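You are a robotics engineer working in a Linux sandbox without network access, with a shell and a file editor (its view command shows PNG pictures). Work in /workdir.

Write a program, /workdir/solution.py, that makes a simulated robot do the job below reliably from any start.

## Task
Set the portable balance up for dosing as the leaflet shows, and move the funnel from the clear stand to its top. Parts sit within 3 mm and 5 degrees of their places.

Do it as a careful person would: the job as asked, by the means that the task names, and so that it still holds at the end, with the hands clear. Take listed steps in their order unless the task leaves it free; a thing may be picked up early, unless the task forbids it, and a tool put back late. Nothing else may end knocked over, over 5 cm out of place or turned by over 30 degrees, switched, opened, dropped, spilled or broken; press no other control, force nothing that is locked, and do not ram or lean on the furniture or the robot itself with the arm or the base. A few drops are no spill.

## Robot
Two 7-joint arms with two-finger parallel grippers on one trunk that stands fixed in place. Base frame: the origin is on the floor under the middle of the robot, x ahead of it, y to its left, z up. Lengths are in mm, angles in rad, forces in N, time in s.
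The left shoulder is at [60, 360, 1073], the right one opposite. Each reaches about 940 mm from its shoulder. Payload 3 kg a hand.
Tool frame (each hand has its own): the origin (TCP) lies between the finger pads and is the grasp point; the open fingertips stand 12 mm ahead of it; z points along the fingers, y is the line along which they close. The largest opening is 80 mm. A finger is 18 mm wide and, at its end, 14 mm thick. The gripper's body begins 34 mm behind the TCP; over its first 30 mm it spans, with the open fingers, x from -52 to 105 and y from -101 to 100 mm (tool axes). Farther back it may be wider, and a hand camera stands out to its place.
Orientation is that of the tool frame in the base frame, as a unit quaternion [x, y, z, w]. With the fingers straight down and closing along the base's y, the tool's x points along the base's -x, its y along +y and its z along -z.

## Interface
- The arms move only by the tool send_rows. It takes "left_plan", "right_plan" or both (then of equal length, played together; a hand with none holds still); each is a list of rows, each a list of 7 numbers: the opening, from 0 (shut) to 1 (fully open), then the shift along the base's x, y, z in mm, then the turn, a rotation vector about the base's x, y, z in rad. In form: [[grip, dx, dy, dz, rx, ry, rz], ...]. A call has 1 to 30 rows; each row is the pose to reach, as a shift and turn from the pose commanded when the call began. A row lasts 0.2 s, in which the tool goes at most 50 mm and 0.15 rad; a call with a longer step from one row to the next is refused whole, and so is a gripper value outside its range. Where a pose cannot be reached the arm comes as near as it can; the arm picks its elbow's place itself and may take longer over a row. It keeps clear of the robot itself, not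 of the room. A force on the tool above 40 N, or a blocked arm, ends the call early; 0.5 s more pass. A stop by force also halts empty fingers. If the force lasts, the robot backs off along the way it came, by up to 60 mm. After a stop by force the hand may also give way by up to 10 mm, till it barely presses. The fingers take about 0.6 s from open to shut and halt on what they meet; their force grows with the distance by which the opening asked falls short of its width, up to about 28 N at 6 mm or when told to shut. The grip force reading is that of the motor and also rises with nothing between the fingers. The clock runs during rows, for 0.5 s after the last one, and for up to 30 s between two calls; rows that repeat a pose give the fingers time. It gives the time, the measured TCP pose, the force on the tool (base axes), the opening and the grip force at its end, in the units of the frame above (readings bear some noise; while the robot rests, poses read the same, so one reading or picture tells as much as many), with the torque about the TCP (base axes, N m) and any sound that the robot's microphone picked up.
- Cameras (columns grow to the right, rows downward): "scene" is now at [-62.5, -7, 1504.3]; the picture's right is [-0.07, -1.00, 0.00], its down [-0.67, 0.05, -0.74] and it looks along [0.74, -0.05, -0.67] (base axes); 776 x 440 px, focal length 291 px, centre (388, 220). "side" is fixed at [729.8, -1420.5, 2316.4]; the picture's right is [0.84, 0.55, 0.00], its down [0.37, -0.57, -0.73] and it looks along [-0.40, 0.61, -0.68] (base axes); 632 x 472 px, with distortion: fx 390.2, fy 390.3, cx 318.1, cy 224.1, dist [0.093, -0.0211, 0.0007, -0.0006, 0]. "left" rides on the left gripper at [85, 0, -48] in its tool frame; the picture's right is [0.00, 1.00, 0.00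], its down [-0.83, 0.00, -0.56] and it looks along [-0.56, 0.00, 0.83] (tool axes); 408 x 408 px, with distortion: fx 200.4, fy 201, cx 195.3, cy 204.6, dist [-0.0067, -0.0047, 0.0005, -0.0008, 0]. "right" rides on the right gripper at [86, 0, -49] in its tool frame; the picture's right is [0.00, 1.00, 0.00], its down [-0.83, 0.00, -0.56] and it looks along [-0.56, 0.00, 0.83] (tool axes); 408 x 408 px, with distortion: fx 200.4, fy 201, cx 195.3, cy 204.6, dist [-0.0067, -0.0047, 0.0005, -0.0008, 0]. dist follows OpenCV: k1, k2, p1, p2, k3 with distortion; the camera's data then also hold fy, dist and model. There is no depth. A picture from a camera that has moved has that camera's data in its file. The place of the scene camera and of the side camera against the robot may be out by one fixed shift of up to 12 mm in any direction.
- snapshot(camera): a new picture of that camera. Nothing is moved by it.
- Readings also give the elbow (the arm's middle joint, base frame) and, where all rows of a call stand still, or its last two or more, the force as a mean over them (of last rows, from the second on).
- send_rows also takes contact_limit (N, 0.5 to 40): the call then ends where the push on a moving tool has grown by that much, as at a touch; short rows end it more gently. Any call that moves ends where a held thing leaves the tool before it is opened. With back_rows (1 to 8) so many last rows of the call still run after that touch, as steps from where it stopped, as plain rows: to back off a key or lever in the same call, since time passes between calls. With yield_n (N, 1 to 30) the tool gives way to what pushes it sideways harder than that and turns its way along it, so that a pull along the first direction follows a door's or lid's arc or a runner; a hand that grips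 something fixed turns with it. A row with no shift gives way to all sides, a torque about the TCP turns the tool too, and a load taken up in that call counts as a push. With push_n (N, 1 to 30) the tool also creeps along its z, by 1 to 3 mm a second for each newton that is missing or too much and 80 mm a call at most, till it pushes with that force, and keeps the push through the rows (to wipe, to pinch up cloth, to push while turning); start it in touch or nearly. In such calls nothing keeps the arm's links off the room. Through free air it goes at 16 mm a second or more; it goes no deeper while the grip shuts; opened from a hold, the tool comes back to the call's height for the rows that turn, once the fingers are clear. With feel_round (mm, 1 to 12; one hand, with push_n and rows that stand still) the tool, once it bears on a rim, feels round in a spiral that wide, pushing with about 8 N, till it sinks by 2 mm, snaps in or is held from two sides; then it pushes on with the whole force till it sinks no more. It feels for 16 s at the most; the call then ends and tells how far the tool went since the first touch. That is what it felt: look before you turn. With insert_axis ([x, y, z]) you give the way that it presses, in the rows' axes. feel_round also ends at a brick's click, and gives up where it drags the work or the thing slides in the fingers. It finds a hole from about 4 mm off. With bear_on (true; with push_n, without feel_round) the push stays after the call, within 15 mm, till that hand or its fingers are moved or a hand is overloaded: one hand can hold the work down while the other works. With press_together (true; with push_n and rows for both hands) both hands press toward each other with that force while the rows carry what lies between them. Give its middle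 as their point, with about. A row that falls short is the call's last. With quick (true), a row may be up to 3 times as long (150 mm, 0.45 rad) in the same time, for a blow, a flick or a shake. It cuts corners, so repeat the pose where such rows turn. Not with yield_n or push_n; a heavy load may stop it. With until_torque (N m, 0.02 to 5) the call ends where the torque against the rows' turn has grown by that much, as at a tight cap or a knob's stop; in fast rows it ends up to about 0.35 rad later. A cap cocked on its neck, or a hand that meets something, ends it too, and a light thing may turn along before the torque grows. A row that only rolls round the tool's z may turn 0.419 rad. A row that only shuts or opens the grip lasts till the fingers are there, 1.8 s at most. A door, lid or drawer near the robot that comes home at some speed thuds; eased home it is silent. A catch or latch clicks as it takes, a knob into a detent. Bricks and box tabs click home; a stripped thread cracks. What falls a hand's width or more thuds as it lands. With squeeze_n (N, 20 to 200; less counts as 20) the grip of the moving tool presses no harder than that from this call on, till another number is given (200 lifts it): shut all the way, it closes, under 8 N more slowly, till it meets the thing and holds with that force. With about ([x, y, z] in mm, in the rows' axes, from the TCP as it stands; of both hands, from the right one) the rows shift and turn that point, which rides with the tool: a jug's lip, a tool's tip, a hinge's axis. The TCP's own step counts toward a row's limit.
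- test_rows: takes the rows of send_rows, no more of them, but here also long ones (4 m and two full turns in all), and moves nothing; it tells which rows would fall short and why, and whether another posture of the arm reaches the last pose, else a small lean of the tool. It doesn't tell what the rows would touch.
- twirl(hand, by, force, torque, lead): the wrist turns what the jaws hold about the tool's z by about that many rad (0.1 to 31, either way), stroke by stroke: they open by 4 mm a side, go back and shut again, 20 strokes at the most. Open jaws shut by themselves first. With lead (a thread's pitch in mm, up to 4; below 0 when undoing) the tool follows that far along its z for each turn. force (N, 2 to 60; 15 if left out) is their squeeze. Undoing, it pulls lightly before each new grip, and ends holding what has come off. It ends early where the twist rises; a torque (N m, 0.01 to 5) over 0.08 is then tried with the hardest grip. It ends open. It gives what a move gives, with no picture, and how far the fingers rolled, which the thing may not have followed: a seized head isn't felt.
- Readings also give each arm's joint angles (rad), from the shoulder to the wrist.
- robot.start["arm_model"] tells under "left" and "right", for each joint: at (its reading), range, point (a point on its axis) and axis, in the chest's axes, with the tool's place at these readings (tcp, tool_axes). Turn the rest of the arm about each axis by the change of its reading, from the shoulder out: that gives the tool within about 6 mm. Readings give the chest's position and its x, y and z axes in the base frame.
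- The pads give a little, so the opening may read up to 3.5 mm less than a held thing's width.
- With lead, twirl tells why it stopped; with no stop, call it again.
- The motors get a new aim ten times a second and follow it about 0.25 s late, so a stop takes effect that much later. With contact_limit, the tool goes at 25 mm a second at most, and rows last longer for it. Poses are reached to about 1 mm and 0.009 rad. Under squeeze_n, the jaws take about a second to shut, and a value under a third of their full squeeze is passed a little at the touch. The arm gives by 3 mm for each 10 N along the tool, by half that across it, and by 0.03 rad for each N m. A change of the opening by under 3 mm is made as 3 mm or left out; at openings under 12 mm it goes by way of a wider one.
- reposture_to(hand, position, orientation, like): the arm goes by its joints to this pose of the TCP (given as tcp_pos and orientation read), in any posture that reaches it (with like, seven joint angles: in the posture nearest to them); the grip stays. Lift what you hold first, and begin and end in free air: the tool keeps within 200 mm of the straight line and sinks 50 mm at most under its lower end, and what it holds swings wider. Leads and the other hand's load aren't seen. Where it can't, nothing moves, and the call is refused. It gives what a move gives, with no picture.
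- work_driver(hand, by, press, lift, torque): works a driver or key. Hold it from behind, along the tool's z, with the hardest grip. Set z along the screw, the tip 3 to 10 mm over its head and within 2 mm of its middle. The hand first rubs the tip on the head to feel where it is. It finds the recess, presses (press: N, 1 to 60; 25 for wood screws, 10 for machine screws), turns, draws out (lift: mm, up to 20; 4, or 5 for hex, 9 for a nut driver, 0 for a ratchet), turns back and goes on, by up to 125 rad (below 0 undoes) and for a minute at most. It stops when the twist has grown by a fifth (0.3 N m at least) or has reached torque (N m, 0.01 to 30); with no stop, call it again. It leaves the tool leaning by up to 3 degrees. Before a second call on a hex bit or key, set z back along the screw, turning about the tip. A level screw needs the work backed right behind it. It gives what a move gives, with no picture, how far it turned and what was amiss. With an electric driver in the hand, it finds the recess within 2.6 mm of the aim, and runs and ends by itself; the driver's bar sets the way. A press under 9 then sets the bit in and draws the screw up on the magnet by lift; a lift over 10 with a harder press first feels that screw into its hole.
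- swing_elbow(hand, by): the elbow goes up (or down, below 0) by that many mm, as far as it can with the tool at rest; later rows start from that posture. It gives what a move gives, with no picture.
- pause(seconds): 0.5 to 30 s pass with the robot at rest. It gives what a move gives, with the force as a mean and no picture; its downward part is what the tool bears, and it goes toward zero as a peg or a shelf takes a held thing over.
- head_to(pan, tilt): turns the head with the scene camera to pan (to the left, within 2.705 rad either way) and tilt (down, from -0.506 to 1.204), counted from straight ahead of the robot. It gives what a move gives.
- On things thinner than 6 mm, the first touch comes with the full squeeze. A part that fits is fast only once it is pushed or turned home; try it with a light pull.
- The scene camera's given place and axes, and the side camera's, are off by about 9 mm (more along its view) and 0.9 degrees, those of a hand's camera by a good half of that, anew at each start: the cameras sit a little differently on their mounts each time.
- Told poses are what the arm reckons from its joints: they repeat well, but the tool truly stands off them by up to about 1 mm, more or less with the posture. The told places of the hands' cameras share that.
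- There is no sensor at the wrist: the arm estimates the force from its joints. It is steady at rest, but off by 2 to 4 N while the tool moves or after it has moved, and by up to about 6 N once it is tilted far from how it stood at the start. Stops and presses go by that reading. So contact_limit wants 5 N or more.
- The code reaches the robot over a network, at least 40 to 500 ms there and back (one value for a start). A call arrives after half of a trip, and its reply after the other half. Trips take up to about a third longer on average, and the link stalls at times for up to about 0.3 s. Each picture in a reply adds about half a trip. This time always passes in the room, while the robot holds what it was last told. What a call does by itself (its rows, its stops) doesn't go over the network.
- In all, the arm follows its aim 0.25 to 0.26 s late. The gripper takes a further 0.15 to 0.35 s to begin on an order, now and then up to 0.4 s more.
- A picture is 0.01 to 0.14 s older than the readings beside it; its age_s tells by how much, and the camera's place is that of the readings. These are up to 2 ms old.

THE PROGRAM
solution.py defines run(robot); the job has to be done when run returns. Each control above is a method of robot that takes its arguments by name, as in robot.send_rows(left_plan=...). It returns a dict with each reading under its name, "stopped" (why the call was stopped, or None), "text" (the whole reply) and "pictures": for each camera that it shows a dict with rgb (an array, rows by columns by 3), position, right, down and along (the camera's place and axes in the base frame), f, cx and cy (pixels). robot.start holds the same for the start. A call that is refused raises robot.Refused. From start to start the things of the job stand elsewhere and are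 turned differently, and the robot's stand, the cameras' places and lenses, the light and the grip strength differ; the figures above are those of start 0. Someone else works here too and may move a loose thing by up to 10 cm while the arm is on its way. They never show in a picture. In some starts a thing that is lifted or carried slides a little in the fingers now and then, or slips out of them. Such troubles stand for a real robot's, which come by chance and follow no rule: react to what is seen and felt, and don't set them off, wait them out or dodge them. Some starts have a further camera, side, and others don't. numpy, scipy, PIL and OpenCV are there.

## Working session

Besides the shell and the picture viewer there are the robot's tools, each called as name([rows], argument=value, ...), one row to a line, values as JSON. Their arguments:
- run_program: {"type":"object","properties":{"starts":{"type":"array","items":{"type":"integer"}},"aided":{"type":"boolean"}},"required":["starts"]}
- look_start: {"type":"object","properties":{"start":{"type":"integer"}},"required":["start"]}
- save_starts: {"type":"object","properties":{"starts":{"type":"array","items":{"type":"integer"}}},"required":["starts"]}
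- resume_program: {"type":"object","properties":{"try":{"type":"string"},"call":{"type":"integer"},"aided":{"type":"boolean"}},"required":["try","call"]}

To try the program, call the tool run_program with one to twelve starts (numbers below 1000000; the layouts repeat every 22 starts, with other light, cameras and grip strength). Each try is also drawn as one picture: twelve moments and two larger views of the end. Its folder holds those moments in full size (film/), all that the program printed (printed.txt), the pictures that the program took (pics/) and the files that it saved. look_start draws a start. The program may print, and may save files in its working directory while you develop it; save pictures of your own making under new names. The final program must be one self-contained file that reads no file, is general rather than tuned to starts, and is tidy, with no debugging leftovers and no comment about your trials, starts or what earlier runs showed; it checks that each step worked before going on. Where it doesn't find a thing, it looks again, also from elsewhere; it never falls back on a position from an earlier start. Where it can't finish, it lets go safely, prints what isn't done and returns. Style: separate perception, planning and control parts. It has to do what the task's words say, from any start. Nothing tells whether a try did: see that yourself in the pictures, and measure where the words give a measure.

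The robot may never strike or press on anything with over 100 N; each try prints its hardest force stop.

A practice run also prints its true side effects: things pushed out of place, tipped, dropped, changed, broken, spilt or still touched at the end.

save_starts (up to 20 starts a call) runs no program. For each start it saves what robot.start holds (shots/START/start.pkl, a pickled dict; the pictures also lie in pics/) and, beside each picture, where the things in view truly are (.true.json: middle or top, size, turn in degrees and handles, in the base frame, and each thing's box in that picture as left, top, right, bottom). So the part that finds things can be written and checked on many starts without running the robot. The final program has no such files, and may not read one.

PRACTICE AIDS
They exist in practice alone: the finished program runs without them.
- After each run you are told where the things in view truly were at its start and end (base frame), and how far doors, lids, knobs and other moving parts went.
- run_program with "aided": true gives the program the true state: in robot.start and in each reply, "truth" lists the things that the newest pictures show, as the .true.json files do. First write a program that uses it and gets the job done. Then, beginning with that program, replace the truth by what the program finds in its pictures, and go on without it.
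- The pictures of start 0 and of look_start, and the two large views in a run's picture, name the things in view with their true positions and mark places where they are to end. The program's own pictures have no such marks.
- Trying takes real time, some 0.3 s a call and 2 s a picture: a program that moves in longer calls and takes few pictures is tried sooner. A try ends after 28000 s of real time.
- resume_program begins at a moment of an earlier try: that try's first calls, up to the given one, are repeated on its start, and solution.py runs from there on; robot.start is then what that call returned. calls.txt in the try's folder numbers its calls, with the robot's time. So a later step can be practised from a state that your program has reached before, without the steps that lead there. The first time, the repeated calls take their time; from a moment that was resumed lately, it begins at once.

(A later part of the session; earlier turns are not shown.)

```bash
cd /workdir; cat src/f_planning_more.py src/g_control.py
```

```text
FULL_OPENING = 80.0
SPARE_REACH = 10.0
SAFE_GAP = 15.0
ARM_GAP = 60.0
CRUISING_HEIGHT = 177.0
AWKWARD = 9.0
STANDS_ALONE = (PAN, VIAL, LID, CUP)


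def arm_bodies(reach, pose, opening, load=None):
    bodies = [Thing(hand_shape(round(opening)), pose), forearm_thing(*reach.wrist_and_elbow(pose))]
    return bodies + ([Thing(load.thing.shape, pose @ load.in_hand)] if load else [])


def clear_paths(reach, start, end, opening, load, obstacles, other_arm, step, swing):
    """Clear ways between two poses, the best first: straight, or else higher up and nearer to the shoulder."""
    def gaps(pose):
        bodies = arm_bodies(reach, pose, opening, load)
        return np.array([clearance(bodies, obstacles, SAFE_GAP), clearance(bodies, other_arm, ARM_GAP)])

    def via(pose, height, pull):
        back = unit((reach.shoulder - pose[:3, 3]) * (1, 1, 0))
        return shifted(pose, pull * back + (height - pose[2, 3]) * Z)

    def through(stops):
        return [pose for a, b in zip(stops, stops[1:]) if not np.allclose(a, b, atol=1e-4)
                for pose in reach.line(a, b, step, swing)] or [end]

    if gaps(end)[1] < ARM_GAP / 2:
        return
    needed = np.minimum(gaps(start), gaps(end)) - 2
    ways = [[]]
    for lift, pull in sorted(itertools.product((0, 25, 50, 90, 150), (0, 40, 90, 160)), key=sum):
        height = max(start[2, 3], end[2, 3]) + lift
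        ways.append([via(start, height, 0), via(start, height, pull), via(end, height, pull), via(end, height, 0)])
        ways.append(ways[-1][1:3])
    for vias in ways:
        path = through([start, *map(reach.eased, through([start, *vias, end])), end])
        if (all(reach.allows(pose, SPARE_REACH / 2) for pose in path[2:])
                and all((gaps(pose) >= needed).all() for pose in path)):
            yield path


@dataclass(frozen=True)
class Grip:
    """How a part is held: its width between the pads, the opening to come and go with, the least
    heights on the part of the fingertips and of the palm, and the places along the part that may be used."""
    width: float
    opening: float
    tips: float
    palm: float = 0.0
    offsets: tuple = (0,)

    def is_met_by(self, width):
        return max(self.width - 4.5, 1) < width < self.width + 2.5

    def tool_pose(self, spin, tilt, offset):
        rotation, cos, sin = tool_turn(0, tilt), np.cos(np.radians(tilt)), abs(np.sin(np.radians(tilt)))
        pads = max(self.tips + 8.5 * cos + 9 * sin, self.palm - 37.5 * cos + 14 * sin)
        return upright((0, 0, 0), spin) @ frame(offset * X + pads * Z - 3.5 * rotation[:, 2], rotation)


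ROUND_OFFSETS = (0, 4, -4, 8, -8, 11, -11)
GRIPS = {PAN: Grip(33, 52, 15.5), VIAL: Grip(24.5, 44, 20), PANE: Grip(3, 20, 67, 106, (0, 12, -12, 24, -24)),
         LID: Grip(49, 70, 15.5, 0, ROUND_OFFSETS), CUP: Grip(48, 66, 24, 0, ROUND_OFFSETS), FUNNEL: Grip(55, 72, 76)}


def grasp_depth(shape, grasp):
    """How far the fingertips reach down past the part's top."""
    return shape.height - apply(grasp, [(9, 0, 12), (-9, 0, 12)])[:, 2].min()


@dataclass
class Transfer:
    """A way for one arm to move one part: the grasp is the tool's pose on the part, and the source and
    the goal are the part's poses, turned in one of the ways in which it looks the same."""
    cost: float
    reach: Reach
    part: Thing
    grasp: np.ndarray
    source: np.ndarray
    goal: np.ndarray


def station_cost(reach, pose, top, opening, obstacles):
    """How awkward it is to come straight down to the pose from the top height; inf if it can't be done."""
    high = raised(pose, max(top - pose[2, 3], 0))
    spare = min(reach.spare(pose), reach.spare(high))
    if spare < SPARE_REACH / 2 or not (reach.allows(pose, 0) and reach.allows(high, 0)):
        return np.inf
    gap = 12.0
    for height in np.arange(pose[2, 3], high[2, 3], 35.0):
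        hand, forearm = arm_bodies(reach, raised(pose, height - pose[2, 3]), opening)
        gap = min(clearance([hand], obstacles, gap), clearance([forearm], obstacles, gap + 8) - 8)
        if gap < 0.5:
            return np.inf
    tightness = 3 * max(3 - gap, 0) + max(SPARE_REACH - spare, 0)
    return (max(35 - spare, 0) / 15) ** 2 + ((12 - gap) / 5) ** 2 + tightness + abs(reach.angles(pose)[0]) / 300


def plan_transfer(reach, part, place, obstacles, bench, best_yet=np.inf):
    """The least awkward transfer of the part to the place, or None. A round part is best put in with
    the hand facing ahead, so that the other hand can watch from the side."""
    shape, grip = part.shape, GRIPS[part.shape]
    alike = [upright((0, 0, 0), yaw) for yaw in np.arange(0, 360, shape.period or 7.5)]
    spins = np.arange(0, 90, 15) if shape is LID else (0,)
    ways = [((tilt / 25) ** 2 + (offset / (24 if shape is PANE else 4)) ** 2, spin, tilt, offset)
            for spin in spins for tilt in range(-50, 51, 5) for offset in grip.offsets]
    best = None
    for cost, *way in sorted(ways):
        grasp, ends = grip.tool_pose(*way), []
        for pose in (place, part.pose):
            if cost >= best_yet:
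                break
            top = max(bench + CRUISING_HEIGHT, pose[2, 3] + 50) + grasp[2, 3]
            own = arm_bodies(reach, pose @ grasp, grip.opening)[:1]
            if clearance(own, [Thing(shape, pose)], 2) < 2:
                break
            costs = [station_cost(reach, pose @ turned @ grasp, top, grip.opening, obstacles) for turned in alike]
            if pose is place and not shape.period:
                costs += 3 * np.array([(pose @ turned @ grasp)[0, 1] ** 2 for turned in alike])
            cost += min(costs)
            ends.append(pose @ alike[np.argmin(costs)])
        if len(ends) == 2 and cost < best_yet:
            best_yet, best = cost, Transfer(cost, reach, part, grasp, ends[1], ends[0])
    return best


def best_transfer(reaches, parts, place, scene):
    """The best transfer of one of the parts to the place, by the nearer arm if it can; or None."""
    best = None
    for reach in sorted(reaches, key=lambda reach: np.linalg.norm(reach.shoulder - parts[0].position)):
        for part in parts:
            best = plan_transfer(reach, part, place, scene.obstacles(part), scene.bench,
                                 best.cost - 0.2 if best else np.inf) or best
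        if best:
            break
    return best


def plan_halfway(reaches, part, place, scene, most_cost):
    """A transfer to a free spot on the bench from which the part is easily taken on to the place, or None."""
    beside = [thing for thing in scene.obstacles(part) if thing.shape is not BENCH]
    spots = [Thing(part.shape, upright((x, y, scene.bench), yaw_of(part.pose)))
             for x in range(610, 771, 40) for y in range(-380, 301, 40)]
    spots = [spot for spot in spots if clearance([spot], beside, 35) >= 35]
    for spot in sorted(spots, key=lambda spot: distance(spot.pose, part.pose))[:12]:
        if any(plan_transfer(reach, spot, place, scene.obstacles(part), scene.bench, AWKWARD / 2) for reach in reaches):
            first = best_transfer(reaches, [part], spot.pose, scene)
            return first if first and first.cost < most_cost else None
    return None


def plan_step(reaches, seat, scene):
    """A transfer of a part to the seat or else halfway to it (or None), and whether it goes the whole way."""
    parts, place = scene.waiting[seat.part], scene.place_of(seat)
    direct = best_transfer(reaches, parts, place, scene)
    cost = direct.cost if direct else np.inf
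    if cost > AWKWARD and seat.part in STANDS_ALONE:
        halfway = plan_halfway(reaches, parts[0], place, scene, cost - 4)
        if halfway:
            return halfway, False
    return direct, True


def plan_drag(reach, lid, obstacles):
    """The tool's pose for pressing the shut fingertips on the near rim of a lid that is out of reach,
    and a shift that draws the lid nearer; or None."""
    back = unit((reach.shoulder - lid.position) * (1, 1, 0))
    spots = apply(lid.pose, [61 * (u + k * v) + PLATE * Z for u, v in SIDES for k in np.linspace(-1, 1, 9)])
    spot, heading = max(spots, key=lambda spot: spot @ back), np.degrees(np.arctan2(-back[1], -back[0]))
    presses = [frame(spot, tool_turn(heading + 180, -tilt)) @ frame((9, 0, -12)) for tilt in range(20, 51, 5)]
    beside = [thing for thing in obstacles if thing.shape is not BENCH]
    needed = clearance([lid], beside, 6) - 1
    for length, swing in itertools.product((70, 45, 25), (0, 20, -20, 40, -40)):
        shift = length * turn(Z, swing) @ back
        costs = [sum(station_cost(reach, pose, press[2, 3] + 40, 0, obstacles)
                     for pose in (press, shifted(press, shift))) for press in presses]
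        if min(costs) < np.inf and clearance([Thing(LID, shifted(lid.pose, shift))], beside, needed) >= needed:
            return presses[np.argmin(costs)], shift
    return None


def view_poses(reach, target, crossing, sights, obstacles, other_arm):
    """Tool poses, the best first, from which the camera sees the sights about the target, looking well
    across the heading that is given as crossing."""
    def oddness(away, heading, pitch):
        return (((away - 240) / 90) ** 2 + ((pitch - 60) / 18) ** 2 + ((heading + reach.sign * 50) / 80) ** 2
                + (max(65 - abs(wrap(heading - crossing, 180)), 0) / 15) ** 2)

    choices = itertools.product(range(220, 461, 40), -reach.sign * np.arange(-40, 151, 8), range(40, 81, 10))
    opaque, ready = [thing for thing in obstacles + other_arm if thing.shape.opaque], []
    for odd, choice in sorted((oddness(*choice), choice) for choice in choices):
        while ready and ready[0][0] <= odd:
            yield looking_at(target, *heapq.heappop(ready)[1])
        pose = looking_at(target, *choice)
        if not reach.allows(pose, 2 * SPARE_REACH) or reach.bend(pose) < 0:
            continue
        bodies = arm_bodies(reach, pose, FULL_OPENING)
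        if clearance(bodies, obstacles, 35) >= 35 and clearance(bodies, other_arm, ARM_GAP) >= ARM_GAP:
            hidden = np.any([thing.hides(sights, (pose @ CAMERA_IN_TOOL)[:3, 3], -1) for thing in opaque], axis=0)
            heapq.heappush(ready, (odd + 15 * hidden.mean(), choice))
    for _, choice in sorted(ready):
        yield looking_at(target, *choice)


MOST_BALANCE_SHIFT, MOST_BALANCE_TURN = 43.0, 20.0
AMPLE_REACH = 28.0
BALANCE_MIDDLE = np.array([-30.0, 0, 0])


def pane_reach(reach, balance):
    """The reach that the arm has to spare at the farthest pane, with the balance in that pose."""
    grasps = [GRIPS[PANE].tool_pose(spin, tilt, -24) for spin in (0, 180) for tilt in (20, 30)]
    return min(max(reach.spare(balance @ seat.pose @ grasp) for grasp in grasps)
               for seat in SEATS if seat.part is PANE)


def sliding(start, end, step):
    """Upright poses from start (left out) to end."""
    swing = wrap(yaw_of(end) - yaw_of(start))
    n = int((distance(start, end) + abs(swing)) / step) + 1
    return [upright(start[:3, 3] + k * (end - start)[:3, 3], yaw_of(start) + k * swing)
            for k in np.arange(1, n + 1) / n]


def plan_balance_move(reach, balance, home, obstacles):
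    """A pose near the balance's home that it can slide to, and that brings all its slots into reach."""
    options = []
    for shift, bearing, swing in itertools.product(np.linspace(0, MOST_BALANCE_SHIFT, 8), range(0, 360, 10),
                                                   np.linspace(-1, 1, 17) * MOST_BALANCE_TURN):
        pose = upright(home[:3, 3] + turn(Z, bearing) @ (shift * X), yaw_of(home) + swing)
        middle_shift = np.linalg.norm(apply(pose, BALANCE_MIDDLE) - apply(home, BALANCE_MIDDLE))
        if middle_shift <= MOST_BALANCE_SHIFT and (pose - home)[:2, 3] @ (reach.shoulder - home[:3, 3])[:2] >= 0:
            options.append((min(pane_reach(reach, pose), AMPLE_REACH) - shift / 50 - abs(swing) / 10, pose))
    needed = min(clearance([balance], obstacles, 9) - 1, 8)
    for _, pose in sorted(options, key=lambda option: -option[0]):
        if all(clearance([Thing(BALANCE, step)], obstacles, needed) >= needed
               for step in sliding(balance.pose, pose, 10)[::-1]):
            return pose
    return balance.pose


def post_grasp(sign, tilt):
    """The tool's pose on the balance for holding the front post on the left (1) or the right (-1)."""
    middle = (POST_INNER + POST_OUTER) / 2
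    return frame((-middle, sign * middle, POST_TOP - 13), tool_turn(-sign * 90, tilt))


def balance_between(left_tool, right_tool, bench):
    """The balance's pose when the hands hold its front posts."""
    left, right = left_tool[:3, 3], right_tool[:3, 3]
    x, y, _ = (left + right) / 2
    yaw = np.degrees(np.arctan2(right[0] - left[0], left[1] - right[1]))
    return upright((x, y, bench), yaw) @ frame((POST_INNER + POST_OUTER) / 2 * X)


# ======================================================================================
# Control
# ======================================================================================

MOST_ROWS = 30
GENTLE_CONTACT, FIRM_CONTACT = 7.0, 12.0


class Trouble(Exception):
    """A step went wrong, and may be tried again."""


class Stuck(Exception):
    """The job can't be finished."""


class Arm:
    """One arm: what it was last told and what it last reported."""

    def __init__(self, robot, side):
        self.robot, self.side = robot, side
        start = robot.start
        chest = frame(start["chest position"], np.array(start["chest axes"]).T)
        self.reach = Reach(side, apply(chest, start["arm_model"][side]["point"][0]))
        self.read(start)
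        self.aim, self.opening = self.pose, self.width
        self.load = None

    def read(self, reply):
        def reading(name):
            return np.array(reply[f"{self.side}_{name}"], float)
        self.pose = frame(reading("tcp_pos"), Rotation.from_quat(reading("orientation")).as_matrix())
        self.width, self.force, self.elbow = float(reading("grip_width")), reading("ft_force"), reading("elbow")

    def row_to(self, pose):
        return [float(v) for v in (self.opening / FULL_OPENING, *(pose - self.aim)[:3, 3],
                                   *rotvec(pose[:3, :3] @ self.aim[:3, :3].T))]

    def bodies(self):
        wrist, _ = self.reach.wrist_and_elbow(self.pose)
        return [Thing(hand_shape(round(self.width)), self.pose), forearm_thing(wrist, self.elbow)]

    @property
    def lost_load(self):
        return self.load is not None and not GRIPS[self.load.thing.shape].is_met_by(self.width)

    def can_follow(self, path):
        """Asks the robot whether its joints allow the path, from the posture that the arm is in."""
        rows = np.array([self.row_to(pose) for pose in path[::-1][::len(path) // MOST_ROWS + 1][::-1]])
        for last, row in zip(rows, rows[1:]):
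            if np.linalg.norm(row[4:] - last[4:]) > np.pi:
                row[4:] -= 2 * np.pi * unit(row[4:])
        return "fall short" not in self.robot.test_rows(**{f"{self.side}_plan": rows.tolist()})["text"]

    def feel_to(self, pose, step, limit=GENTLE_CONTACT):
        """Moves along a line, easing in and out. Tells whether it got there without meeting anything."""
        path = self.reach.line(self.aim, pose, step, max(step / 4, 1))
        ease_in = self.reach.line(self.aim, path[0], step / 2, max(step / 8, 1))[:-1]
        return drive({self: ease_in + path + path[-1:]}, limit)

    def move_to(self, pose, step=5.0, limit=FIRM_CONTACT):
        if not self.feel_to(pose, step, limit):
            raise Trouble(f"the {self.side} arm met something")

    def settle(self, pose):
        """Moves to the pose, and takes out what is left between it and the measured one."""
        self.move_to(pose)
        for _ in range(3):
            miss = twist_between(self.pose, pose)
            if np.linalg.norm(miss[:3]) < 0.6 and np.degrees(np.linalg.norm(miss[3:])) < 0.25:
                break
            self.move_to(nudged(self.aim, miss))

    def set_opening(self, opening):
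        self.opening = float(np.clip(opening, 0, FULL_OPENING))
        drive({self: [self.aim] * 3})


def drive(paths, limit=None):
    """Takes each arm through its poses, one a row and all together. Tells whether they got there."""
    length = max(map(len, paths.values()))
    paths = {arm: list(path) + [path[-1]] * (length - len(path)) for arm, path in paths.items()}
    robot = next(iter(paths)).robot
    for first in range(0, length, MOST_ROWS):
        parts = {arm: path[first:first + MOST_ROWS] for arm, path in paths.items()}
        plans = {f"{arm.side}_plan": [arm.row_to(pose) for pose in part] for arm, part in parts.items()}
        try:
            reply = robot.send_rows(**plans, **({"contact_limit": limit} if limit else {}))
        except robot.Refused as refusal:
            raise Trouble(f"a move was refused: {refusal}") from refusal
        arrived = not reply["stopped"]
        for arm, part in parts.items():
            arm.read(reply)
            miss = twist_between(arm.pose, part[-1])
            on_aim = np.linalg.norm(miss[:3]) < 12 and np.linalg.norm(miss[3:]) < 0.08
            arm.aim = part[-1] if on_aim and not reply["stopped"] else arm.pose
            arrived &= on_aim
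            if arm.lost_load:
                raise Trouble(f"the {arm.load.thing.shape.name} slipped out of the fingers")
        if not arrived:
            return False
    return True
```

```bash
cd /workdir; cat src/h_job.py
```

```text
# ======================================================================================
# The job
# ======================================================================================

# Each look of a survey: the point aimed at (x, and y toward the arm's own side), the distance, the
# heading (toward that side) and the pitch.
SURVEYS = (((740, 230, 400, 0, 20), (770, 90, 400, -35, 34), (760, 130, 340, -85, 38),
            (790, 170, 400, -140, 14), (780, 260, 330, -185, 4), (690, 210, 330, -185, 22)),
           ((680, 330, 300, -180, 10), (860, 320, 360, -10, 40), (860, 130, 380, -25, 42), (660, 80, 340, -40, 20)))
ARRIVAL_GAP, HOVER_GAP = 30.0, 5.0
# Where a part is tried, one place after the other, till it enters its seat: ahead and to the left.
SIDESTEPS = ((0, 0), (1.3, 0), (-1.3, 0), (0, 1.2), (0, -1.2), (2.5, 0), (-2.5, 0), (0, 0))
POST_SQUEEZE = 12.0
DRAG_PRESS = 2.0
ATTEMPTS = 8


class Job:
    def __init__(self, robot):
        self.robot = robot
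        self.arms = [Arm(robot, side) for side in SIDE_SIGN]
        self.scene = Scene()
        self.balance_home = None
        self.transfer = None

    def partner(self, arm):
        return self.arms[1 - self.arms.index(arm)]

    def arm_for(self, transfer):
        return next(arm for arm in self.arms if arm.reach is transfer.reach)

    def arms_by_nearness(self, thing):
        return sorted(self.arms, key=lambda arm: np.linalg.norm(arm.reach.shoulder - thing.position))

    # ---- moving and looking

    def look(self, arm):
        picture = self.robot.snapshot(camera=arm.side)["pictures"][arm.side]
        blockers = [Thing(hand_shape(round(arm.width), False), arm.pose), *self.partner(arm).bodies()]
        return View(arm.side, picture, self.scene.mounts[arm.side], blockers)

    def try_travel(self, arm, pose):
        """Takes the arm to the pose, if there is a clear way that it can follow."""
        pace = (28, 6) if arm.load else (42, 7.5)
        arm.aim = arm.pose
        paths = clear_paths(arm.reach, arm.aim, pose, max(arm.width, arm.opening), arm.load,
                            self.scene.obstacles(), self.partner(arm).bodies(), *pace)
        path = next(filter(arm.can_follow, itertools.islice(paths, 12)), None)
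        if path and not drive({arm: path + path[-1:]}):
            raise Trouble(f"the {arm.side} arm was stopped on its way")
        return path is not None

    def travel(self, arm, pose):
        """Takes the arm to the pose. Tells whether the other arm could stay where it was."""
        if self.try_travel(arm, pose):
            return True
        self.park(self.partner(arm))
        if not self.try_travel(arm, pose):
            raise Trouble(f"the {arm.side} arm has no clear way")
        return False

    def park(self, arm):
        if not self.try_travel(arm, frame((500, arm.reach.sign * 330, self.scene.bench + 300), tool_turn(0, 0))):
            raise Trouble(f"the {arm.side} arm has no clear way back")

    def survey(self, arm, looks):
        views, sign = [], arm.reach.sign
        arm.opening = FULL_OPENING
        for x, y, away, heading, pitch in looks:
            self.travel(arm, looking_at(np.array([x, sign * y, self.scene.bench]), away, sign * heading, pitch))
            views.append(self.look(arm))
        self.park(arm)
        return views

    def find_everything(self):
        views = []
        for looks in SURVEYS:
            for arm in self.arms:
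                views += self.survey(arm, looks)
            self.scene.calibrate(views)
            if all([self.scene.seek(views, thing) for thing in list(self.scene.unfound)]):
                self.balance_home = self.scene.balance.pose
                return
        raise Stuck("the " + ", ".join(thing.shape.name for thing in self.scene.unfound) + " could not be found")

    def find_again(self, arm, thing, views):
        """Seeks a thing that is not where it was: in the views at hand, then from elsewhere."""
        if self.scene.seek(views, thing):
            return
        self.rise(arm)
        self.park(self.partner(arm))
        for looks in SURVEYS:
            for seeker in (arm, self.partner(arm)):
                if self.scene.seek(self.survey(seeker, looks), thing):
                    return
        raise Stuck(f"the {thing.shape.name} could not be found again")

    def rise(self, arm):
        """Goes straight up till the fingertips, or the foot of what they hold, are over everything loose."""
        lowest = (arm.pose @ arm.load.in_hand)[2, 3] if arm.load else arm.pose[2, 3] - 15
        by = max(self.scene.bench + CRUISING_HEIGHT - lowest, 0)
        if by > 1:
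            arm.move_to(raised(arm.aim, by), 20, None)

    # ---- the balance

    def bring_balance_into_reach(self):
        """Slides the balance a little by its two front posts, if a pane's slots are out of reach."""
        scene, balance = self.scene, self.scene.balance
        reach = self.arms_by_nearness(scene.waiting[PANE][0])[0].reach
        spare, wanted = pane_reach(reach, balance.pose), AMPLE_REACH - 8 if scene.waiting[PAN] else SPARE_REACH
        if spare > wanted:
            return
        beside = [thing for thing in scene.obstacles(balance, *scene.seated.values()) if thing.shape is not BENCH]
        goal = plan_balance_move(reach, balance, self.balance_home, beside)
        if pane_reach(reach, goal) < max(spare + 5, wanted):
            return
        grasps = {arm: post_grasp(arm.reach.sign, 15) for arm in self.arms}
        for arm, grasp in grasps.items():
            self.rise(arm)
            self.park(arm)
        for arm, grasp in grasps.items():
            arm.opening = 36
            self.travel(arm, raised(balance.pose @ grasp, 60))
        views = [self.look(arm) for arm in self.arms]
        if not scene.confirm(views, balance):
            raise Trouble("the balance is not where it was")
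        drive({arm: arm.reach.line(arm.aim, raised(balance.pose @ grasp, 30), 10) for arm, grasp in grasps.items()})
        if not drive({arm: arm.reach.line(arm.aim, balance.pose @ grasp, 4) for arm, grasp in grasps.items()},
                     GENTLE_CONTACT):
            raise Trouble("a finger met something at the balance's posts")
        for arm in self.arms:
            arm.opening = POST_SQUEEZE
        drive({arm: [arm.aim] * 5 for arm in self.arms})
        for _ in range(ATTEMPTS):
            steps = sliding(balance.pose, goal, 4)
            arrived = drive({arm: [step @ grasp for step in steps] for arm, grasp in grasps.items()}, 25)
            scene.move(balance, balance_between(*[arm.pose for arm in self.arms], balance.position[2]))
            if arrived:
                break
        for arm in self.arms:
            arm.opening = 36
        drive({arm: [arm.aim] * 5 for arm in self.arms})
        drive({arm: arm.reach.line(arm.aim, raised(arm.aim, 60), 12) for arm in self.arms})
        views = [self.look(arm) for arm in self.arms]
        if not scene.confirm(views, balance):
            self.find_again(self.arms[0], balance, views)
        for arm in self.arms:
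            self.park(arm)

    # ---- one part

    def post_observer(self, arm, transfer, seat):
        """Sets the other hand's camera where it sees the part enter its seat."""
        observer, scene = self.partner(arm), self.scene
        hover = raised(transfer.goal, seat.depth + HOVER_GAP)
        poses = [pose @ transfer.grasp for pose in (hover, transfer.goal, transfer.source,
                                                    raised(transfer.source, CRUISING_HEIGHT))]
        worker = [body for pose in poses for body in arm_bodies(arm.reach, pose, GRIPS[seat.part].opening)]
        sights = apply(hover, np.vstack([solid.skin for solid in seat.part.solids]))
        sights = sights[sights[:, 2] < poses[0][2, 3] - 10]
        posts = view_poses(observer.reach, hover[:3, 3], arm.reach.angles(poses[0])[0], sights, scene.obstacles(),
                           worker + arm.bodies())
        observer.opening = FULL_OPENING
        if not any(self.try_travel(observer, post) for post in itertools.islice(posts, 10)):
            raise Trouble("there is no place to watch from")

    def sight(self, arm, part):
        if not self.scene.confirm([self.look(arm)], part):
            raise Trouble(f"the {part.shape.name} is not where it was")

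    def go_over(self, arm, transfer):
        part = transfer.part
        part.pose, arm.opening = transfer.source, GRIPS[part.shape].opening
        gap = max(self.scene.bench + CRUISING_HEIGHT - part.position[2] - part.shape.height, 30)
        self.travel(arm, raised(part.pose @ transfer.grasp, grasp_depth(part.shape, transfer.grasp) + gap))

    def pick_up(self, arm, transfer):
        """Takes the part from above, looking at it again and again on the way down."""
        scene, part, grip = self.scene, transfer.part, GRIPS[transfer.part.shape]
        just_over = grasp_depth(part.shape, transfer.grasp) + 10
        self.sight(arm, part)
        arm.move_to(raised(part.pose @ transfer.grasp, just_over), 15, None)
        self.sight(arm, part)
        arm.settle(raised(part.pose @ transfer.grasp, just_over))
        arm.move_to(raised(arm.aim, -just_over), 4, GENTLE_CONTACT)
        scene.confirm([self.look(arm)], part)
        load = Load(part, inverse(transfer.grasp), inverse(arm.pose) @ part.pose)
        transfer.source = part.pose = arm.pose @ load.in_hand
        arm.set_opening(0)
        if not grip.is_met_by(arm.width):
            raise Trouble(f"the {part.shape.name} was not between the fingers")
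        scene.waiting[part.shape].remove(part)
        arm.load = load
        arm.move_to(raised(arm.aim, 30), 5)
        self.rise(arm)

    def line_up(self, arm, seat, aside):
        """Brings the held part just over its seat, as both cameras see it, and then aside by a little."""
        scene, load = self.scene, arm.load
        for _ in range(5):
            views = [self.look(arm), self.look(self.partner(arm))]
            if not scene.measure_held(views, load, arm.pose, seat):
                raise Trouble(f"the {seat.part.name} is not in the hand as it should be")
            hover = raised(nearest_like(seat.part, scene.place_of(seat), load.thing.pose), seat.depth + HOVER_GAP)
            hover = shifted(hover, turn(Z, arm.reach.angles(arm.pose)[0])[:, :2] @ aside)
            miss = twist_between(load.thing.pose, hover)
            if np.less(sizes(miss * (1, 1, 0.3, 1, 1, 1)), seat.play).all():
                break
            arm.settle(hover @ inverse(load.in_hand))

    def put_in(self, arm, transfer, seat):
        """Carries the held part to its seat and lowers it in."""
        scene, load = self.scene, arm.load

        def height():
            return (arm.pose @ load.in_hand)[2, 3] - scene.place_of(seat)[2, 3]

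        arrival = raised(nearest_like(seat.part, scene.place_of(seat), transfer.goal), seat.depth + ARRIVAL_GAP)
        high = raised(arrival, max(scene.bench + CRUISING_HEIGHT - arrival[2, 3], 0))
        if not self.travel(arm, high @ inverse(load.in_hand)):
            self.post_observer(arm, transfer, seat)
        arm.move_to(arrival @ inverse(load.in_hand))
        for aside in SIDESTEPS:
            self.line_up(arm, seat, aside)
            top = arm.aim
            if arm.feel_to(raised(top, -min(height(), HOVER_GAP + 8)), 1.5) and height() > 1:
                arm.feel_to(raised(arm.aim, -height()), 3, 10)
            if height() < min(seat.depth / 2.4, 5):
                return
            arm.move_to(top)
        raise Trouble(f"the {seat.part.name} would not go in")

    def set_down(self, arm, place):
        """Puts the held part down by feel, where it waits again."""
        in_hand = arm.load.in_hand
        self.rise(arm)
        self.travel(arm, raised(place, self.scene.bench + CRUISING_HEIGHT - place[2, 3]) @ inverse(in_hand))
        arm.move_to(raised(place, 60) @ inverse(in_hand), 15, None)
        for aside in SIDESTEPS:
            arm.settle(shifted(raised(place, 30), place[:3, :2] @ aside) @ inverse(in_hand))
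            arm.feel_to(raised(arm.aim, -30), 3)
            if (arm.pose @ in_hand)[2, 3] < place[2, 3] + 12:
                break
        part = self.let_go(arm)
        part.pose = upright((*part.position[:2], place[2, 3]), yaw_of(part.pose))
        self.scene.waiting[part.shape].append(part)
        self.rise(arm)

    def let_go(self, arm):
        """Opens the fingers and draws them off the part, which is handed back."""
        load, arm.load = arm.load, None
        part = load.thing
        part.pose = arm.pose @ load.in_hand
        arm.set_opening(GRIPS[part.shape].opening)
        arm.feel_to(raised(arm.aim, grasp_depth(part.shape, inverse(load.taken)) + 35), 5, FIRM_CONTACT)
        return part

    def check_seat(self, part, seat):
        """Looks whether the part sits right, and notes it if so. Tells whether it is at the seat at all."""
        miss = self.scene.measure_seated([self.look(arm) for arm in self.arms], part, seat)
        if np.less(miss, np.minimum(3 * np.array(seat.play), TOLERANCE)).all():
            self.scene.seated[seat] = part
        return np.isfinite(miss).all()

    def draw_nearer(self, lid):
        """Drags a lid that is out of reach toward the robot, with the fingertips pressed on its rim."""
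        arm = self.arms_by_nearness(lid)[0]
        drag = plan_drag(arm.reach, lid, self.scene.obstacles(lid))
        if not drag:
            raise Stuck("the lid is out of reach")
        press, shift = drag
        self.park(self.partner(arm))
        arm.opening = 0
        self.travel(arm, raised(press, 40))
        self.sight(arm, lid)
        if not arm.feel_to(raised(press, -8), 3):
            arm.move_to(raised(arm.aim, -DRAG_PRESS), 5, None)
            arm.move_to(shifted(arm.aim, shift), 5, None)
        arm.move_to(raised(arm.aim, 40), 10, None)
        arm.opening = FULL_OPENING
        self.rise(arm)
        self.find_again(arm, lid, [self.look(arm)])

    # ---- the whole

    def advance(self, seat):
        """Takes the next step toward filling the seat."""
        scene, self.transfer = self.scene, None
        if seat.part in (PAN, PANE) and len(scene.waiting[PANE]) == len(RACK_SLOTS):
            self.bring_balance_into_reach()
        transfer, whole_way = plan_step([arm.reach for arm in self.arms], seat, scene)
        if not transfer and seat.part is LID:
            return self.draw_nearer(scene.waiting[LID][0])
        if not transfer:
            raise Stuck(f"the {seat.part.name} or its place is out of reach")
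        arm, self.transfer = self.arm_for(transfer), transfer
        self.go_over(arm, transfer)
        if not whole_way:
            self.park(self.partner(arm))
            self.pick_up(arm, transfer)
            return self.set_down(arm, transfer.goal)
        self.post_observer(arm, transfer, seat)
        self.pick_up(arm, transfer)
        self.put_in(arm, transfer, seat)
        self.check_seat(self.let_go(arm), seat)
        self.rise(arm)
        if seat not in scene.seated:
            raise Trouble(f"the {seat.part.name} does not seem to sit right")

    def free_hands(self):
        """Puts back what is still held, and lifts both hands clear."""
        for arm in self.arms:
            if arm.load and not arm.lost_load:
                self.set_down(arm, self.transfer.source)
            arm.load = None
            arm.set_opening(max(arm.opening, arm.width + 12))
            self.rise(arm)

    def recover(self, seat):
        """Frees the hands after a step went wrong, and finds out how things lie now."""
        scene, transfer = self.scene, self.transfer
        self.free_hands()
        part = transfer.part if transfer else scene.waiting[seat.part][0]
        arm = self.arm_for(transfer) if transfer else self.arms_by_nearness(part)[0]
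        self.find_again(arm, scene.balance, [self.look(arm) for arm in self.arms])
        if part not in scene.waiting[part.shape]:
            over_seat = np.linalg.norm((arm.pose - scene.place_of(seat))[:2, 3]) < 80
            at_seat = over_seat and self.check_seat(part, seat)
            if seat in scene.seated:
                return
            scene.waiting[part.shape].append(part)
            if at_seat:
                return
            part.pose = transfer.source
        self.find_again(arm, part, [self.look(arm)])

    def fill(self, seat):
        troubled = False
        for _ in range(ATTEMPTS):
            try:
                if troubled:
                    self.recover(seat)
                if seat not in self.scene.seated:
                    self.advance(seat)
                troubled = False
            except Trouble as trouble:
                print(f"Trying again, as {trouble}.")
                troubled = True
            if seat in self.scene.seated:
                return
        raise Stuck(f"the {seat.part.name} could not be put in")

    def withdraw(self):
        """Ends with empty hands, clear of everything."""
        for step in (self.free_hands, *(functools.partial(self.park, arm) for arm in self.arms)):
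            try:
                step()
            except Trouble as trouble:
                print(f"While withdrawing, {trouble}.")


def run(robot):
    job = Job(robot)
    try:
        job.find_everything()
        for seat in SEATS:
            job.fill(seat)
    except (Stuck, Trouble) as reason:
        print(f"Stopped, as {reason}.")
    job.withdraw()
    undone = [seat.name for seat in SEATS if seat not in job.scene.seated]
    print("Not done: " + "; ".join(undone) if undone else "The balance is set up.")
```

```bash
cd /workdir; cat dev/trace.py; cat dev/x_inject.py; cat dev/inject.json; cat dev/off.py; cat dev/lg.sh dev/chk.sh dev/sum.sh
```

```text
# ---- development tracing (not part of the final program)
import time as _time, pickle as _pickle, traceback as _tb
np.set_printoptions(precision=1,suppress=True,linewidth=220)
_LOG=[]; _N=[0]; _EV=[]
def _log(*a): _LOG.append('%d '%_N[0]+' '.join(str(x) for x in a))
def _p(p): return '(%.1f %.1f %.1f y%.1f l%.1f)'%(*p[:3,3],yaw_of(p),lean_of(p))
class _Robot:
    def __init__(s,r): s._r=r; s.start=r.start; s.Refused=r.Refused; s.truth=None
    def __getattr__(s,name):
        f=getattr(s._r,name)
        def g(**k):
            _N[0]+=1; rep=f(**k)
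            if name=='send_rows':
                for side in('left','right'):
                    if side+'_plan' in k:
                        pl=k[side+'_plan']
                        _log('   rows',side[0],len(pl),np.array(pl[-1][1:4]),'g%.0f'%(pl[-1][0]*80),{a:b for a,b in k.items() if 'plan' not in a} or '','->',np.array(rep[side+'_tcp_pos']),'f',np.array(rep[side+'_ft_force']),'w',rep[side+'_grip_width'],'t',rep['time'],'q7 %s'%','.join('%.0f'%np.degrees(q) for q in rep[side+'_joint angles']),*(['STOP',rep['stopped']] if rep['stopped'] else []))
                if rep['stopped'] or any(w in rep['text'] for w in ('sound','heard','thud','click','short')): _log('   TEXT',' | '.join(l for l in rep['text'].split('\n') if not l.startswith(('left_','right_','chest','head','time')))[:400])
            if name=='test_rows':
                if 'short' in rep['text']: _log('   TEST',rep['text'][:150])
            elif rep.get('truth'):
                s.truth=rep['truth']; tr=s.truth if isinstance(s.truth,list) else s.truth.get('things',[])
                odd=[(t['name'],t['centre'],t['yaw'],t.get('tilt')) for t in tr if (t.get('tilt') or 0)>8 and 'leaflet' not in t['name']]
                if odd: _log('ODD',odd)
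            return rep
        return g
def _wrap(owner,name,show):
    f=owner[name] if isinstance(owner,dict) else getattr(owner,name)
    def g(*a,**k):
        t=_time.process_time(); r=f(*a,**k)
        try:
            s=show(r,*a,**k)
            if s is not None: _log(name,s,'[%.1fs]'%(_time.process_time()-t))
        except Exception as e: _log(name,'logfail',repr(e))
        return r
    if isinstance(owner,dict): owner[name]=g
    else: setattr(owner,name,g)
_JOB=[None]
def _truth(shape,pose):
    tr=_JOB[0].robot.truth
    if not tr: return ''
    tr=tr if isinstance(tr,list) else tr.get('things',[])
    c=apply(pose,(-30,0,73) if shape is BALANCE else shape.height/2*Z)
    key={'pan':'vial pan','vial':'dosing vial','cup':'funnel cup','funnel':'powder funnel','pane':'glass pane','rack':'pane rack'}.get(shape.name,shape.name)
    m=[t for t in tr if t['name'].endswith(key)]
    if not m: return ''
    t=min(m,key=lambda t:np.linalg.norm(c-t['centre']))
    return ' TRUE %s err %s yaw %s tilt %s'%(t['centre'],c-t['centre'],t['yaw'],t.get('tilt'))
def _ev(kind,views,things,**k): _EV.append(dict(kind=kind,n=_N[0],views=[(v.n,v.camera,v.pose,v.told,[(b.shape.name,getattr(b.shape,'key',None),b.pose) for b in v.blockers]) for v in views],things=[(t.shape.name,t.pose) for t in things if 'bench' not in t.shape.name],**k))
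_hs=hand_shape
def hand_shape(o,w=True):
    s=_hs(o,w); s.key=(o,w); return s
def _look(r,s,arm): r.n=_N[0]
_wrap(Job,'look',_look)
def _seen(r,s,views,t,others=None):
    _ev('seen',views,[t]+[o for o in (others or s.things) if o is not t],mounts=dict(s.mounts),bench=s.bench)
    return '%s %s %s %s%s'%(t.shape.name,r,_p(t.pose),' '.join('%.2f'%support([v],t,others or s.things) for v in views) if len(views)<4 else '%.2f'%support(views,t,others or s.things),_truth(t.shape,t.pose))
_wrap(Scene,'is_seen',_seen)
_wrap(Scene,'calibrate',lambda r,s,v:'%.1f %s'%(s.bench,[twist_between(np.eye(4),m)*[1,1,1,57,57,57] for m in s.mounts.values()]))
_wrap(Scene,'seek',lambda r,s,v,t:'%s %s %s'%(t.shape.name,r,_p(t.pose)))
def _held(r,s,v,load,tool,seat):
    m=twist_between(nearest_like(seat.part,s.place_of(seat),load.thing.pose),load.thing.pose)*[1,1,1,57.3,57.3,57.3]
    sl=(tool@load.in_hand-tool@load.taken)[:3,3]
    return '%s %s off seat %s %s %s'%(seat.part.name,r,m,'SLIDE' if np.linalg.norm(sl)>4 else 'slid',sl)
_wrap(Scene,'measure_held',_held)
_wrap(Scene,'measure_seated',lambda r,s,v,part,seat:'%s %s %s'%(seat.name,None if r is None else np.array(r),twist_between(nearest_like(seat.part,s.place_of(seat),part.pose),part.pose)*[1,1,1,57.3,57.3,57.3]))
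_wrap(globals(),'plan_step',lambda r,reaches,seat,scene:_ct((_JOB[0].arm_for(r[0]),r[0]),seat)+' whole %s'%r[1] if r[0] else 'NONE')
_ct=(lambda r,seat:'%s %s cost %.1f grasp %s pick %s spare %.0f place %s spare %.0f'%(seat.name,r[0].side,r[1].cost,r[1].grasp[:3,3],r[0].reach.angles(r[1].source@r[1].grasp),r[0].reach.spare(r[1].source@r[1].grasp),r[0].reach.angles(r[1].goal@r[1].grasp),r[0].reach.spare(r[1].goal@r[1].grasp)))
_wrap(Job,'post_observer',lambda r,s,arm,*a:'%s %s'%(s.partner(arm).pose[:3,3],s.partner(arm).reach.angles(s.partner(arm).pose)))
_wrap(Job,'try_travel',lambda r,s,arm,pose:None if r else 'NOWAY %s %s %s -> %s %s'%(arm.side,arm.pose[:3,3],arm.reach.angles(arm.pose),pose[:3,3],arm.reach.angles(pose)))
_wrap(globals(),'plan_balance_move',lambda r,reach,*a:'%s %.0f'%(_p(r),pane_reach(reach,r)))
_init=Job.__init__
def _jinit(s,robot): _init(s,robot); _JOB[0]=s
Job.__init__=_jinit
_tinit=Trouble.__init__
def _tr(s,*a): Exception.__init__(s,*a); _log('TROUBLE',*a)
def print(*a): _log('PRINT',*a)
Trouble.__init__=_tr; Stuck.__init__=lambda s,*a:(Exception.__init__(s,*a),_log('TROUBLE STUCK',*a))[0]
_run=run
def run(robot):
    try: _run(_Robot(robot))
    except Exception: _log(_tb.format_exc()); raise
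    finally:
        open('log.txt','w').write('\n'.join(_LOG)+'\n'); _pickle.dump(_EV,open('events.pkl','wb'))


# ---- experiment: lets go of parts on their way (not part of the final program)
import os as _os, json as _json
_CFG=_json.load(open('/workdir/dev/inject.json')); _k=int(open('/workdir/dev/counter').read()); open('/workdir/dev/counter','w').write(str(_k+1))
_rng=np.random.default_rng(_k); _INJ=dict(left=None,load=None,seen=set())
_first=_k%4 if _CFG.get('stagger') else 0
_drive=drive
def drive(paths,limit=None):
    arm=next(iter(paths)); job=_JOB[0]
    if arm.load and len(paths)==1 and arm.load.thing.shape.name in _CFG['parts']:
        n=sum(s.part is arm.load.thing.shape for s in job.scene.seated); key=(arm.load.thing.shape.name,n)
        if arm.load is not _INJ['load']:
            _INJ['load']=arm.load; fresh=key not in _INJ['seen'] and (n>=_first or key[0]!='pane')
            _INJ['left']=_rng.uniform(*_CFG['range']) if fresh else None; _INJ['seen'].add(key); _INJ['D']=_INJ['left']
        if _INJ['left'] is not None:
            path=paths[arm]; run_=np.cumsum([distance(a,b) for a,b in zip([arm.aim]+path,path)])
            if run_[-1]<_INJ['left']: _INJ['left']-=run_[-1]
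            else:
                k=int(np.searchsorted(run_,_INJ['left'])); path=(path+path[-1:]*4)[:min(k+3,30)]; rows=[arm.row_to(p) for p in path]; shape=arm.load.thing.shape
                for r in rows[k:]: r[0]=(GRIPS[shape].width+10)/80
                rep=arm.robot.send_rows(**{arm.side+'_plan':rows}); arm.read(rep); arm.aim=path[-1]; _INJ['left']=None
                arm.robot.pause(seconds=1.5); _log('INJECT',key,'D %.0f'%_INJ['D'],arm.pose[:3,3]); _INJ['report']=shape
                raise Trouble('the %s slipped out of the fingers'%shape.name)
    return _drive(paths,limit)
_look0=Job.look
def _look1(self,arm):
    v=_look0(self,arm); tr=self.robot.truth or []; tr=tr if isinstance(tr,list) else tr.get('things',[])
    sh=_INJ.get('report')
    if sh:
        key={'pan':'vial pan','vial':'dosing vial','cup':'funnel cup','funnel':'powder funnel','pane':'glass pane'}.get(sh.name,sh.name)
        m=[t for t in tr if t['name'].endswith(key) and ((t.get('tilt') or 0)>4 or sh is not PANE)]
        if m:
            _INJ['report']=None
            for t in m: _log('FELL',sh.name,t['centre'],'in rack',apply(inverse(self.scene.rack.pose),t['centre']),'yaw',round(wrap(t['yaw']-yaw_of(self.scene.rack.pose),180)),'tilt',t.get('tilt'),'z',t.get('foot_top_z'),'others',[round(apply(inverse(self.scene.rack.pose),p.position)[1]) for p in self.scene.waiting[PANE] if p is not self.transfer.part])
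    return v
Job.look=_look1
if _CFG.get('only'): SEATS[:]=[s for s in SEATS if s.part.name in _CFG['only']]
{"parts":["pane"],"only":["pane"],"range":[45,300],"stagger":true}
"""Offline helpers: loads the sources and a try's pictures."""
import sys,glob,json,time,pickle; sys.path[:0]=['/workdir/dev','/workdir']
import vis
from truth import truth
exec(''.join(open(f).read() for f in sorted(glob.glob('/workdir/src/*.py'))))
np.set_printoptions(precision=2,suppress=True,linewidth=180)
def mkview(f,mount=np.eye(4),opening=80):
    p=vis.load(f); cam='left' if 'left' in f else 'right'
    v=View(cam,p,mount); v.file=f; v.raw=p['rgb']
    v.blockers=[Thing(hand_shape(opening,False),v.told@inverse(CAMERA_IN_TOOL))]
    return v
NAMES={'black vial pan':PAN,'dosing vial':VIAL,'glass pane':PANE,'shield lid':LID,'black funnel cup':CUP,'powder funnel':FUNNEL,'portable balance':BALANCE,'pane rack':RACK}
def true_poses(start):
    out={}
    for t in truth(start%22):
        if t['name'] in NAMES:
            s=NAMES[t['name']]; p=upright((*t['centre'][:2],t['foot_top_z'][0]),t['yaw'])
            if s is BALANCE: p=upright(p[:3,3],t['yaw']+90)@frame((30,0,0))
            if s is RACK: p=upright(p[:3,3],t['yaw']+90)
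            out.setdefault(s,[]).append(p)
    out.setdefault(BALANCE,[upright((810,-50,725))])
    return out
def overlay(v,things,scale=2,show=None):
    im=cv2.resize(v.raw,None,fx=scale,fy=scale,interpolation=cv2.INTER_CUBIC)
    for t in (things if show is None else show):
        e=v.edges_of(t,things)
        if not len(e): continue
        tol=pixel_tolerance(v,t,0.7); off,w,g=match_edges(v,e,tol); off=off/tol; px,_=v.project(e['point'])
        for p,o in zip(px,off):
            c=(0,255,0) if abs(o)<0.7 else (255,255,0) if abs(o)<1.5 else (255,0,0)
            cv2.circle(im,tuple(np.round(((p+0.5)*scale-0.5)*8).astype(int)),12,c,-1,cv2.LINE_AA,3)
    return im[::-1,::-1]
def grid(ims,cols,out):
    ims=list(ims)
    while len(ims)%cols: ims.append(np.zeros_like(ims[0]))
    cv2.imwrite(out,np.vstack([np.hstack(ims[i:i+cols]) for i in range(0,len(ims),cols)])[...,::-1])
SHAPES={s.name:s for s in (BALANCE,PAN,VIAL,PANE,LID,CUP,FUNNEL,FOREARM,RACK,STAND)}
def events(d): return pickle.load(open(d+'/events.pkl','rb'))
@functools.cache
def picfiles(d):
    ns=[int(l.split()[0]) for l in open(d+'/calls.txt') if 'snapshot' in l]
    fs=sorted((f for f in glob.glob(d+'/pics/*.png') if '/000_' not in f),key=lambda f:int(f.split('/')[-1].split('_')[0]))
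    return dict(zip(ns,fs))
def revive(d,e):
    views=[]
    for n,cam,pose,told,bl in e['views']:
        v=mkview(picfiles(d)[n],e['mounts'][cam]); v.pose=pose; v.n=n
        v.blockers=[Thing(hand_shape(*k) if nm=='hand' else SHAPES[nm],p) for nm,k,p in bl]; views.append(v)
    return views,[Thing(SHAPES[nm],p) for nm,p in e['things']]
def zoom(v,things,size=330,half=None,show=None):
    t=things[0]; im=overlay(v,things,3,show if show is not None else things[:1])[::-1,::-1]; c=apply(t.pose,t.shape.height/2*Z)
    px,d=v.project(c[None]); half=half or 0.8*np.ptp(t.shape.corners,axis=0).max()
    s=size/(2*half*v.focal[0]/d[0]*3); s=max(s,size/1224); c0=px[0]*3+1
    out=cv2.warpAffine(np.ascontiguousarray(im),np.array([[-s,0,size/2+s*c0[0]],[0,-s,size/2+s*c0[1]]]),(size,size),flags=cv2.INTER_AREA)
    cv2.putText(out,'%s %s %.2f'%(v.n,t.shape.name,support([v],t,things)),(3,14),0,0.5,(255,0,255),1)
    return out
#!/bin/sh
# usage: lg.sh rundir first last [grep -v pattern]
awk -v a=$2 -v b=$3 '$1>=a && $1<=b' /workdir/runs/$1/log.txt | sed 's/ \[[0-9.]*s\]//; s/ t [0-9.]* q7 [-0-9.,]*//; s/{.contact_limit.: /{/; s/   */ /g; s/left joints allow[^|]*|//; s/right joints allow[^|]*|//; s/STOP stopped in row/STOP/; s/TRUE \[[^]]*\] //' | grep -v "${4:-NOTHING}" | cut -c1-${W:-170}
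#!/bin/sh
# usage: chk.sh run  -> one block per start: troubles, unseen things, the closing print
for d in /workdir/runs/$1_start*; do s=${d##*start}; /workdir/dev/sum.sh $1 $s; grep 'is_seen.*False' $d/log.txt | cut -c1-110 | head -${F:-3}; grep 'PRINT' $d/log.txt | grep -v 'Trying again\|is set up'; done
#!/bin/sh
# usage: sum.sh run starts...
r=$1; shift
for s in "$@"; do echo "== $s"; W=250 /workdir/dev/lg.sh ${r}_start$s 0 9999 | grep 'TROUBLE\|STOP\|ODD\|heard\|Error\|NOWAY\|TEST\|SLIDE' | sed 's/STOP \([0-9]*\) (\([a-z]*\) hand): the force on the tool.*/STOP force/; s/ | stopped.*//' | awk '/ODD/{if(o++>1)next} /SLIDE/{if($3==p)next; p=$3} /TEST/{if(t++>1)next} {print}' | head -${N:-14} | cut -c1-${W:-130}; done
```

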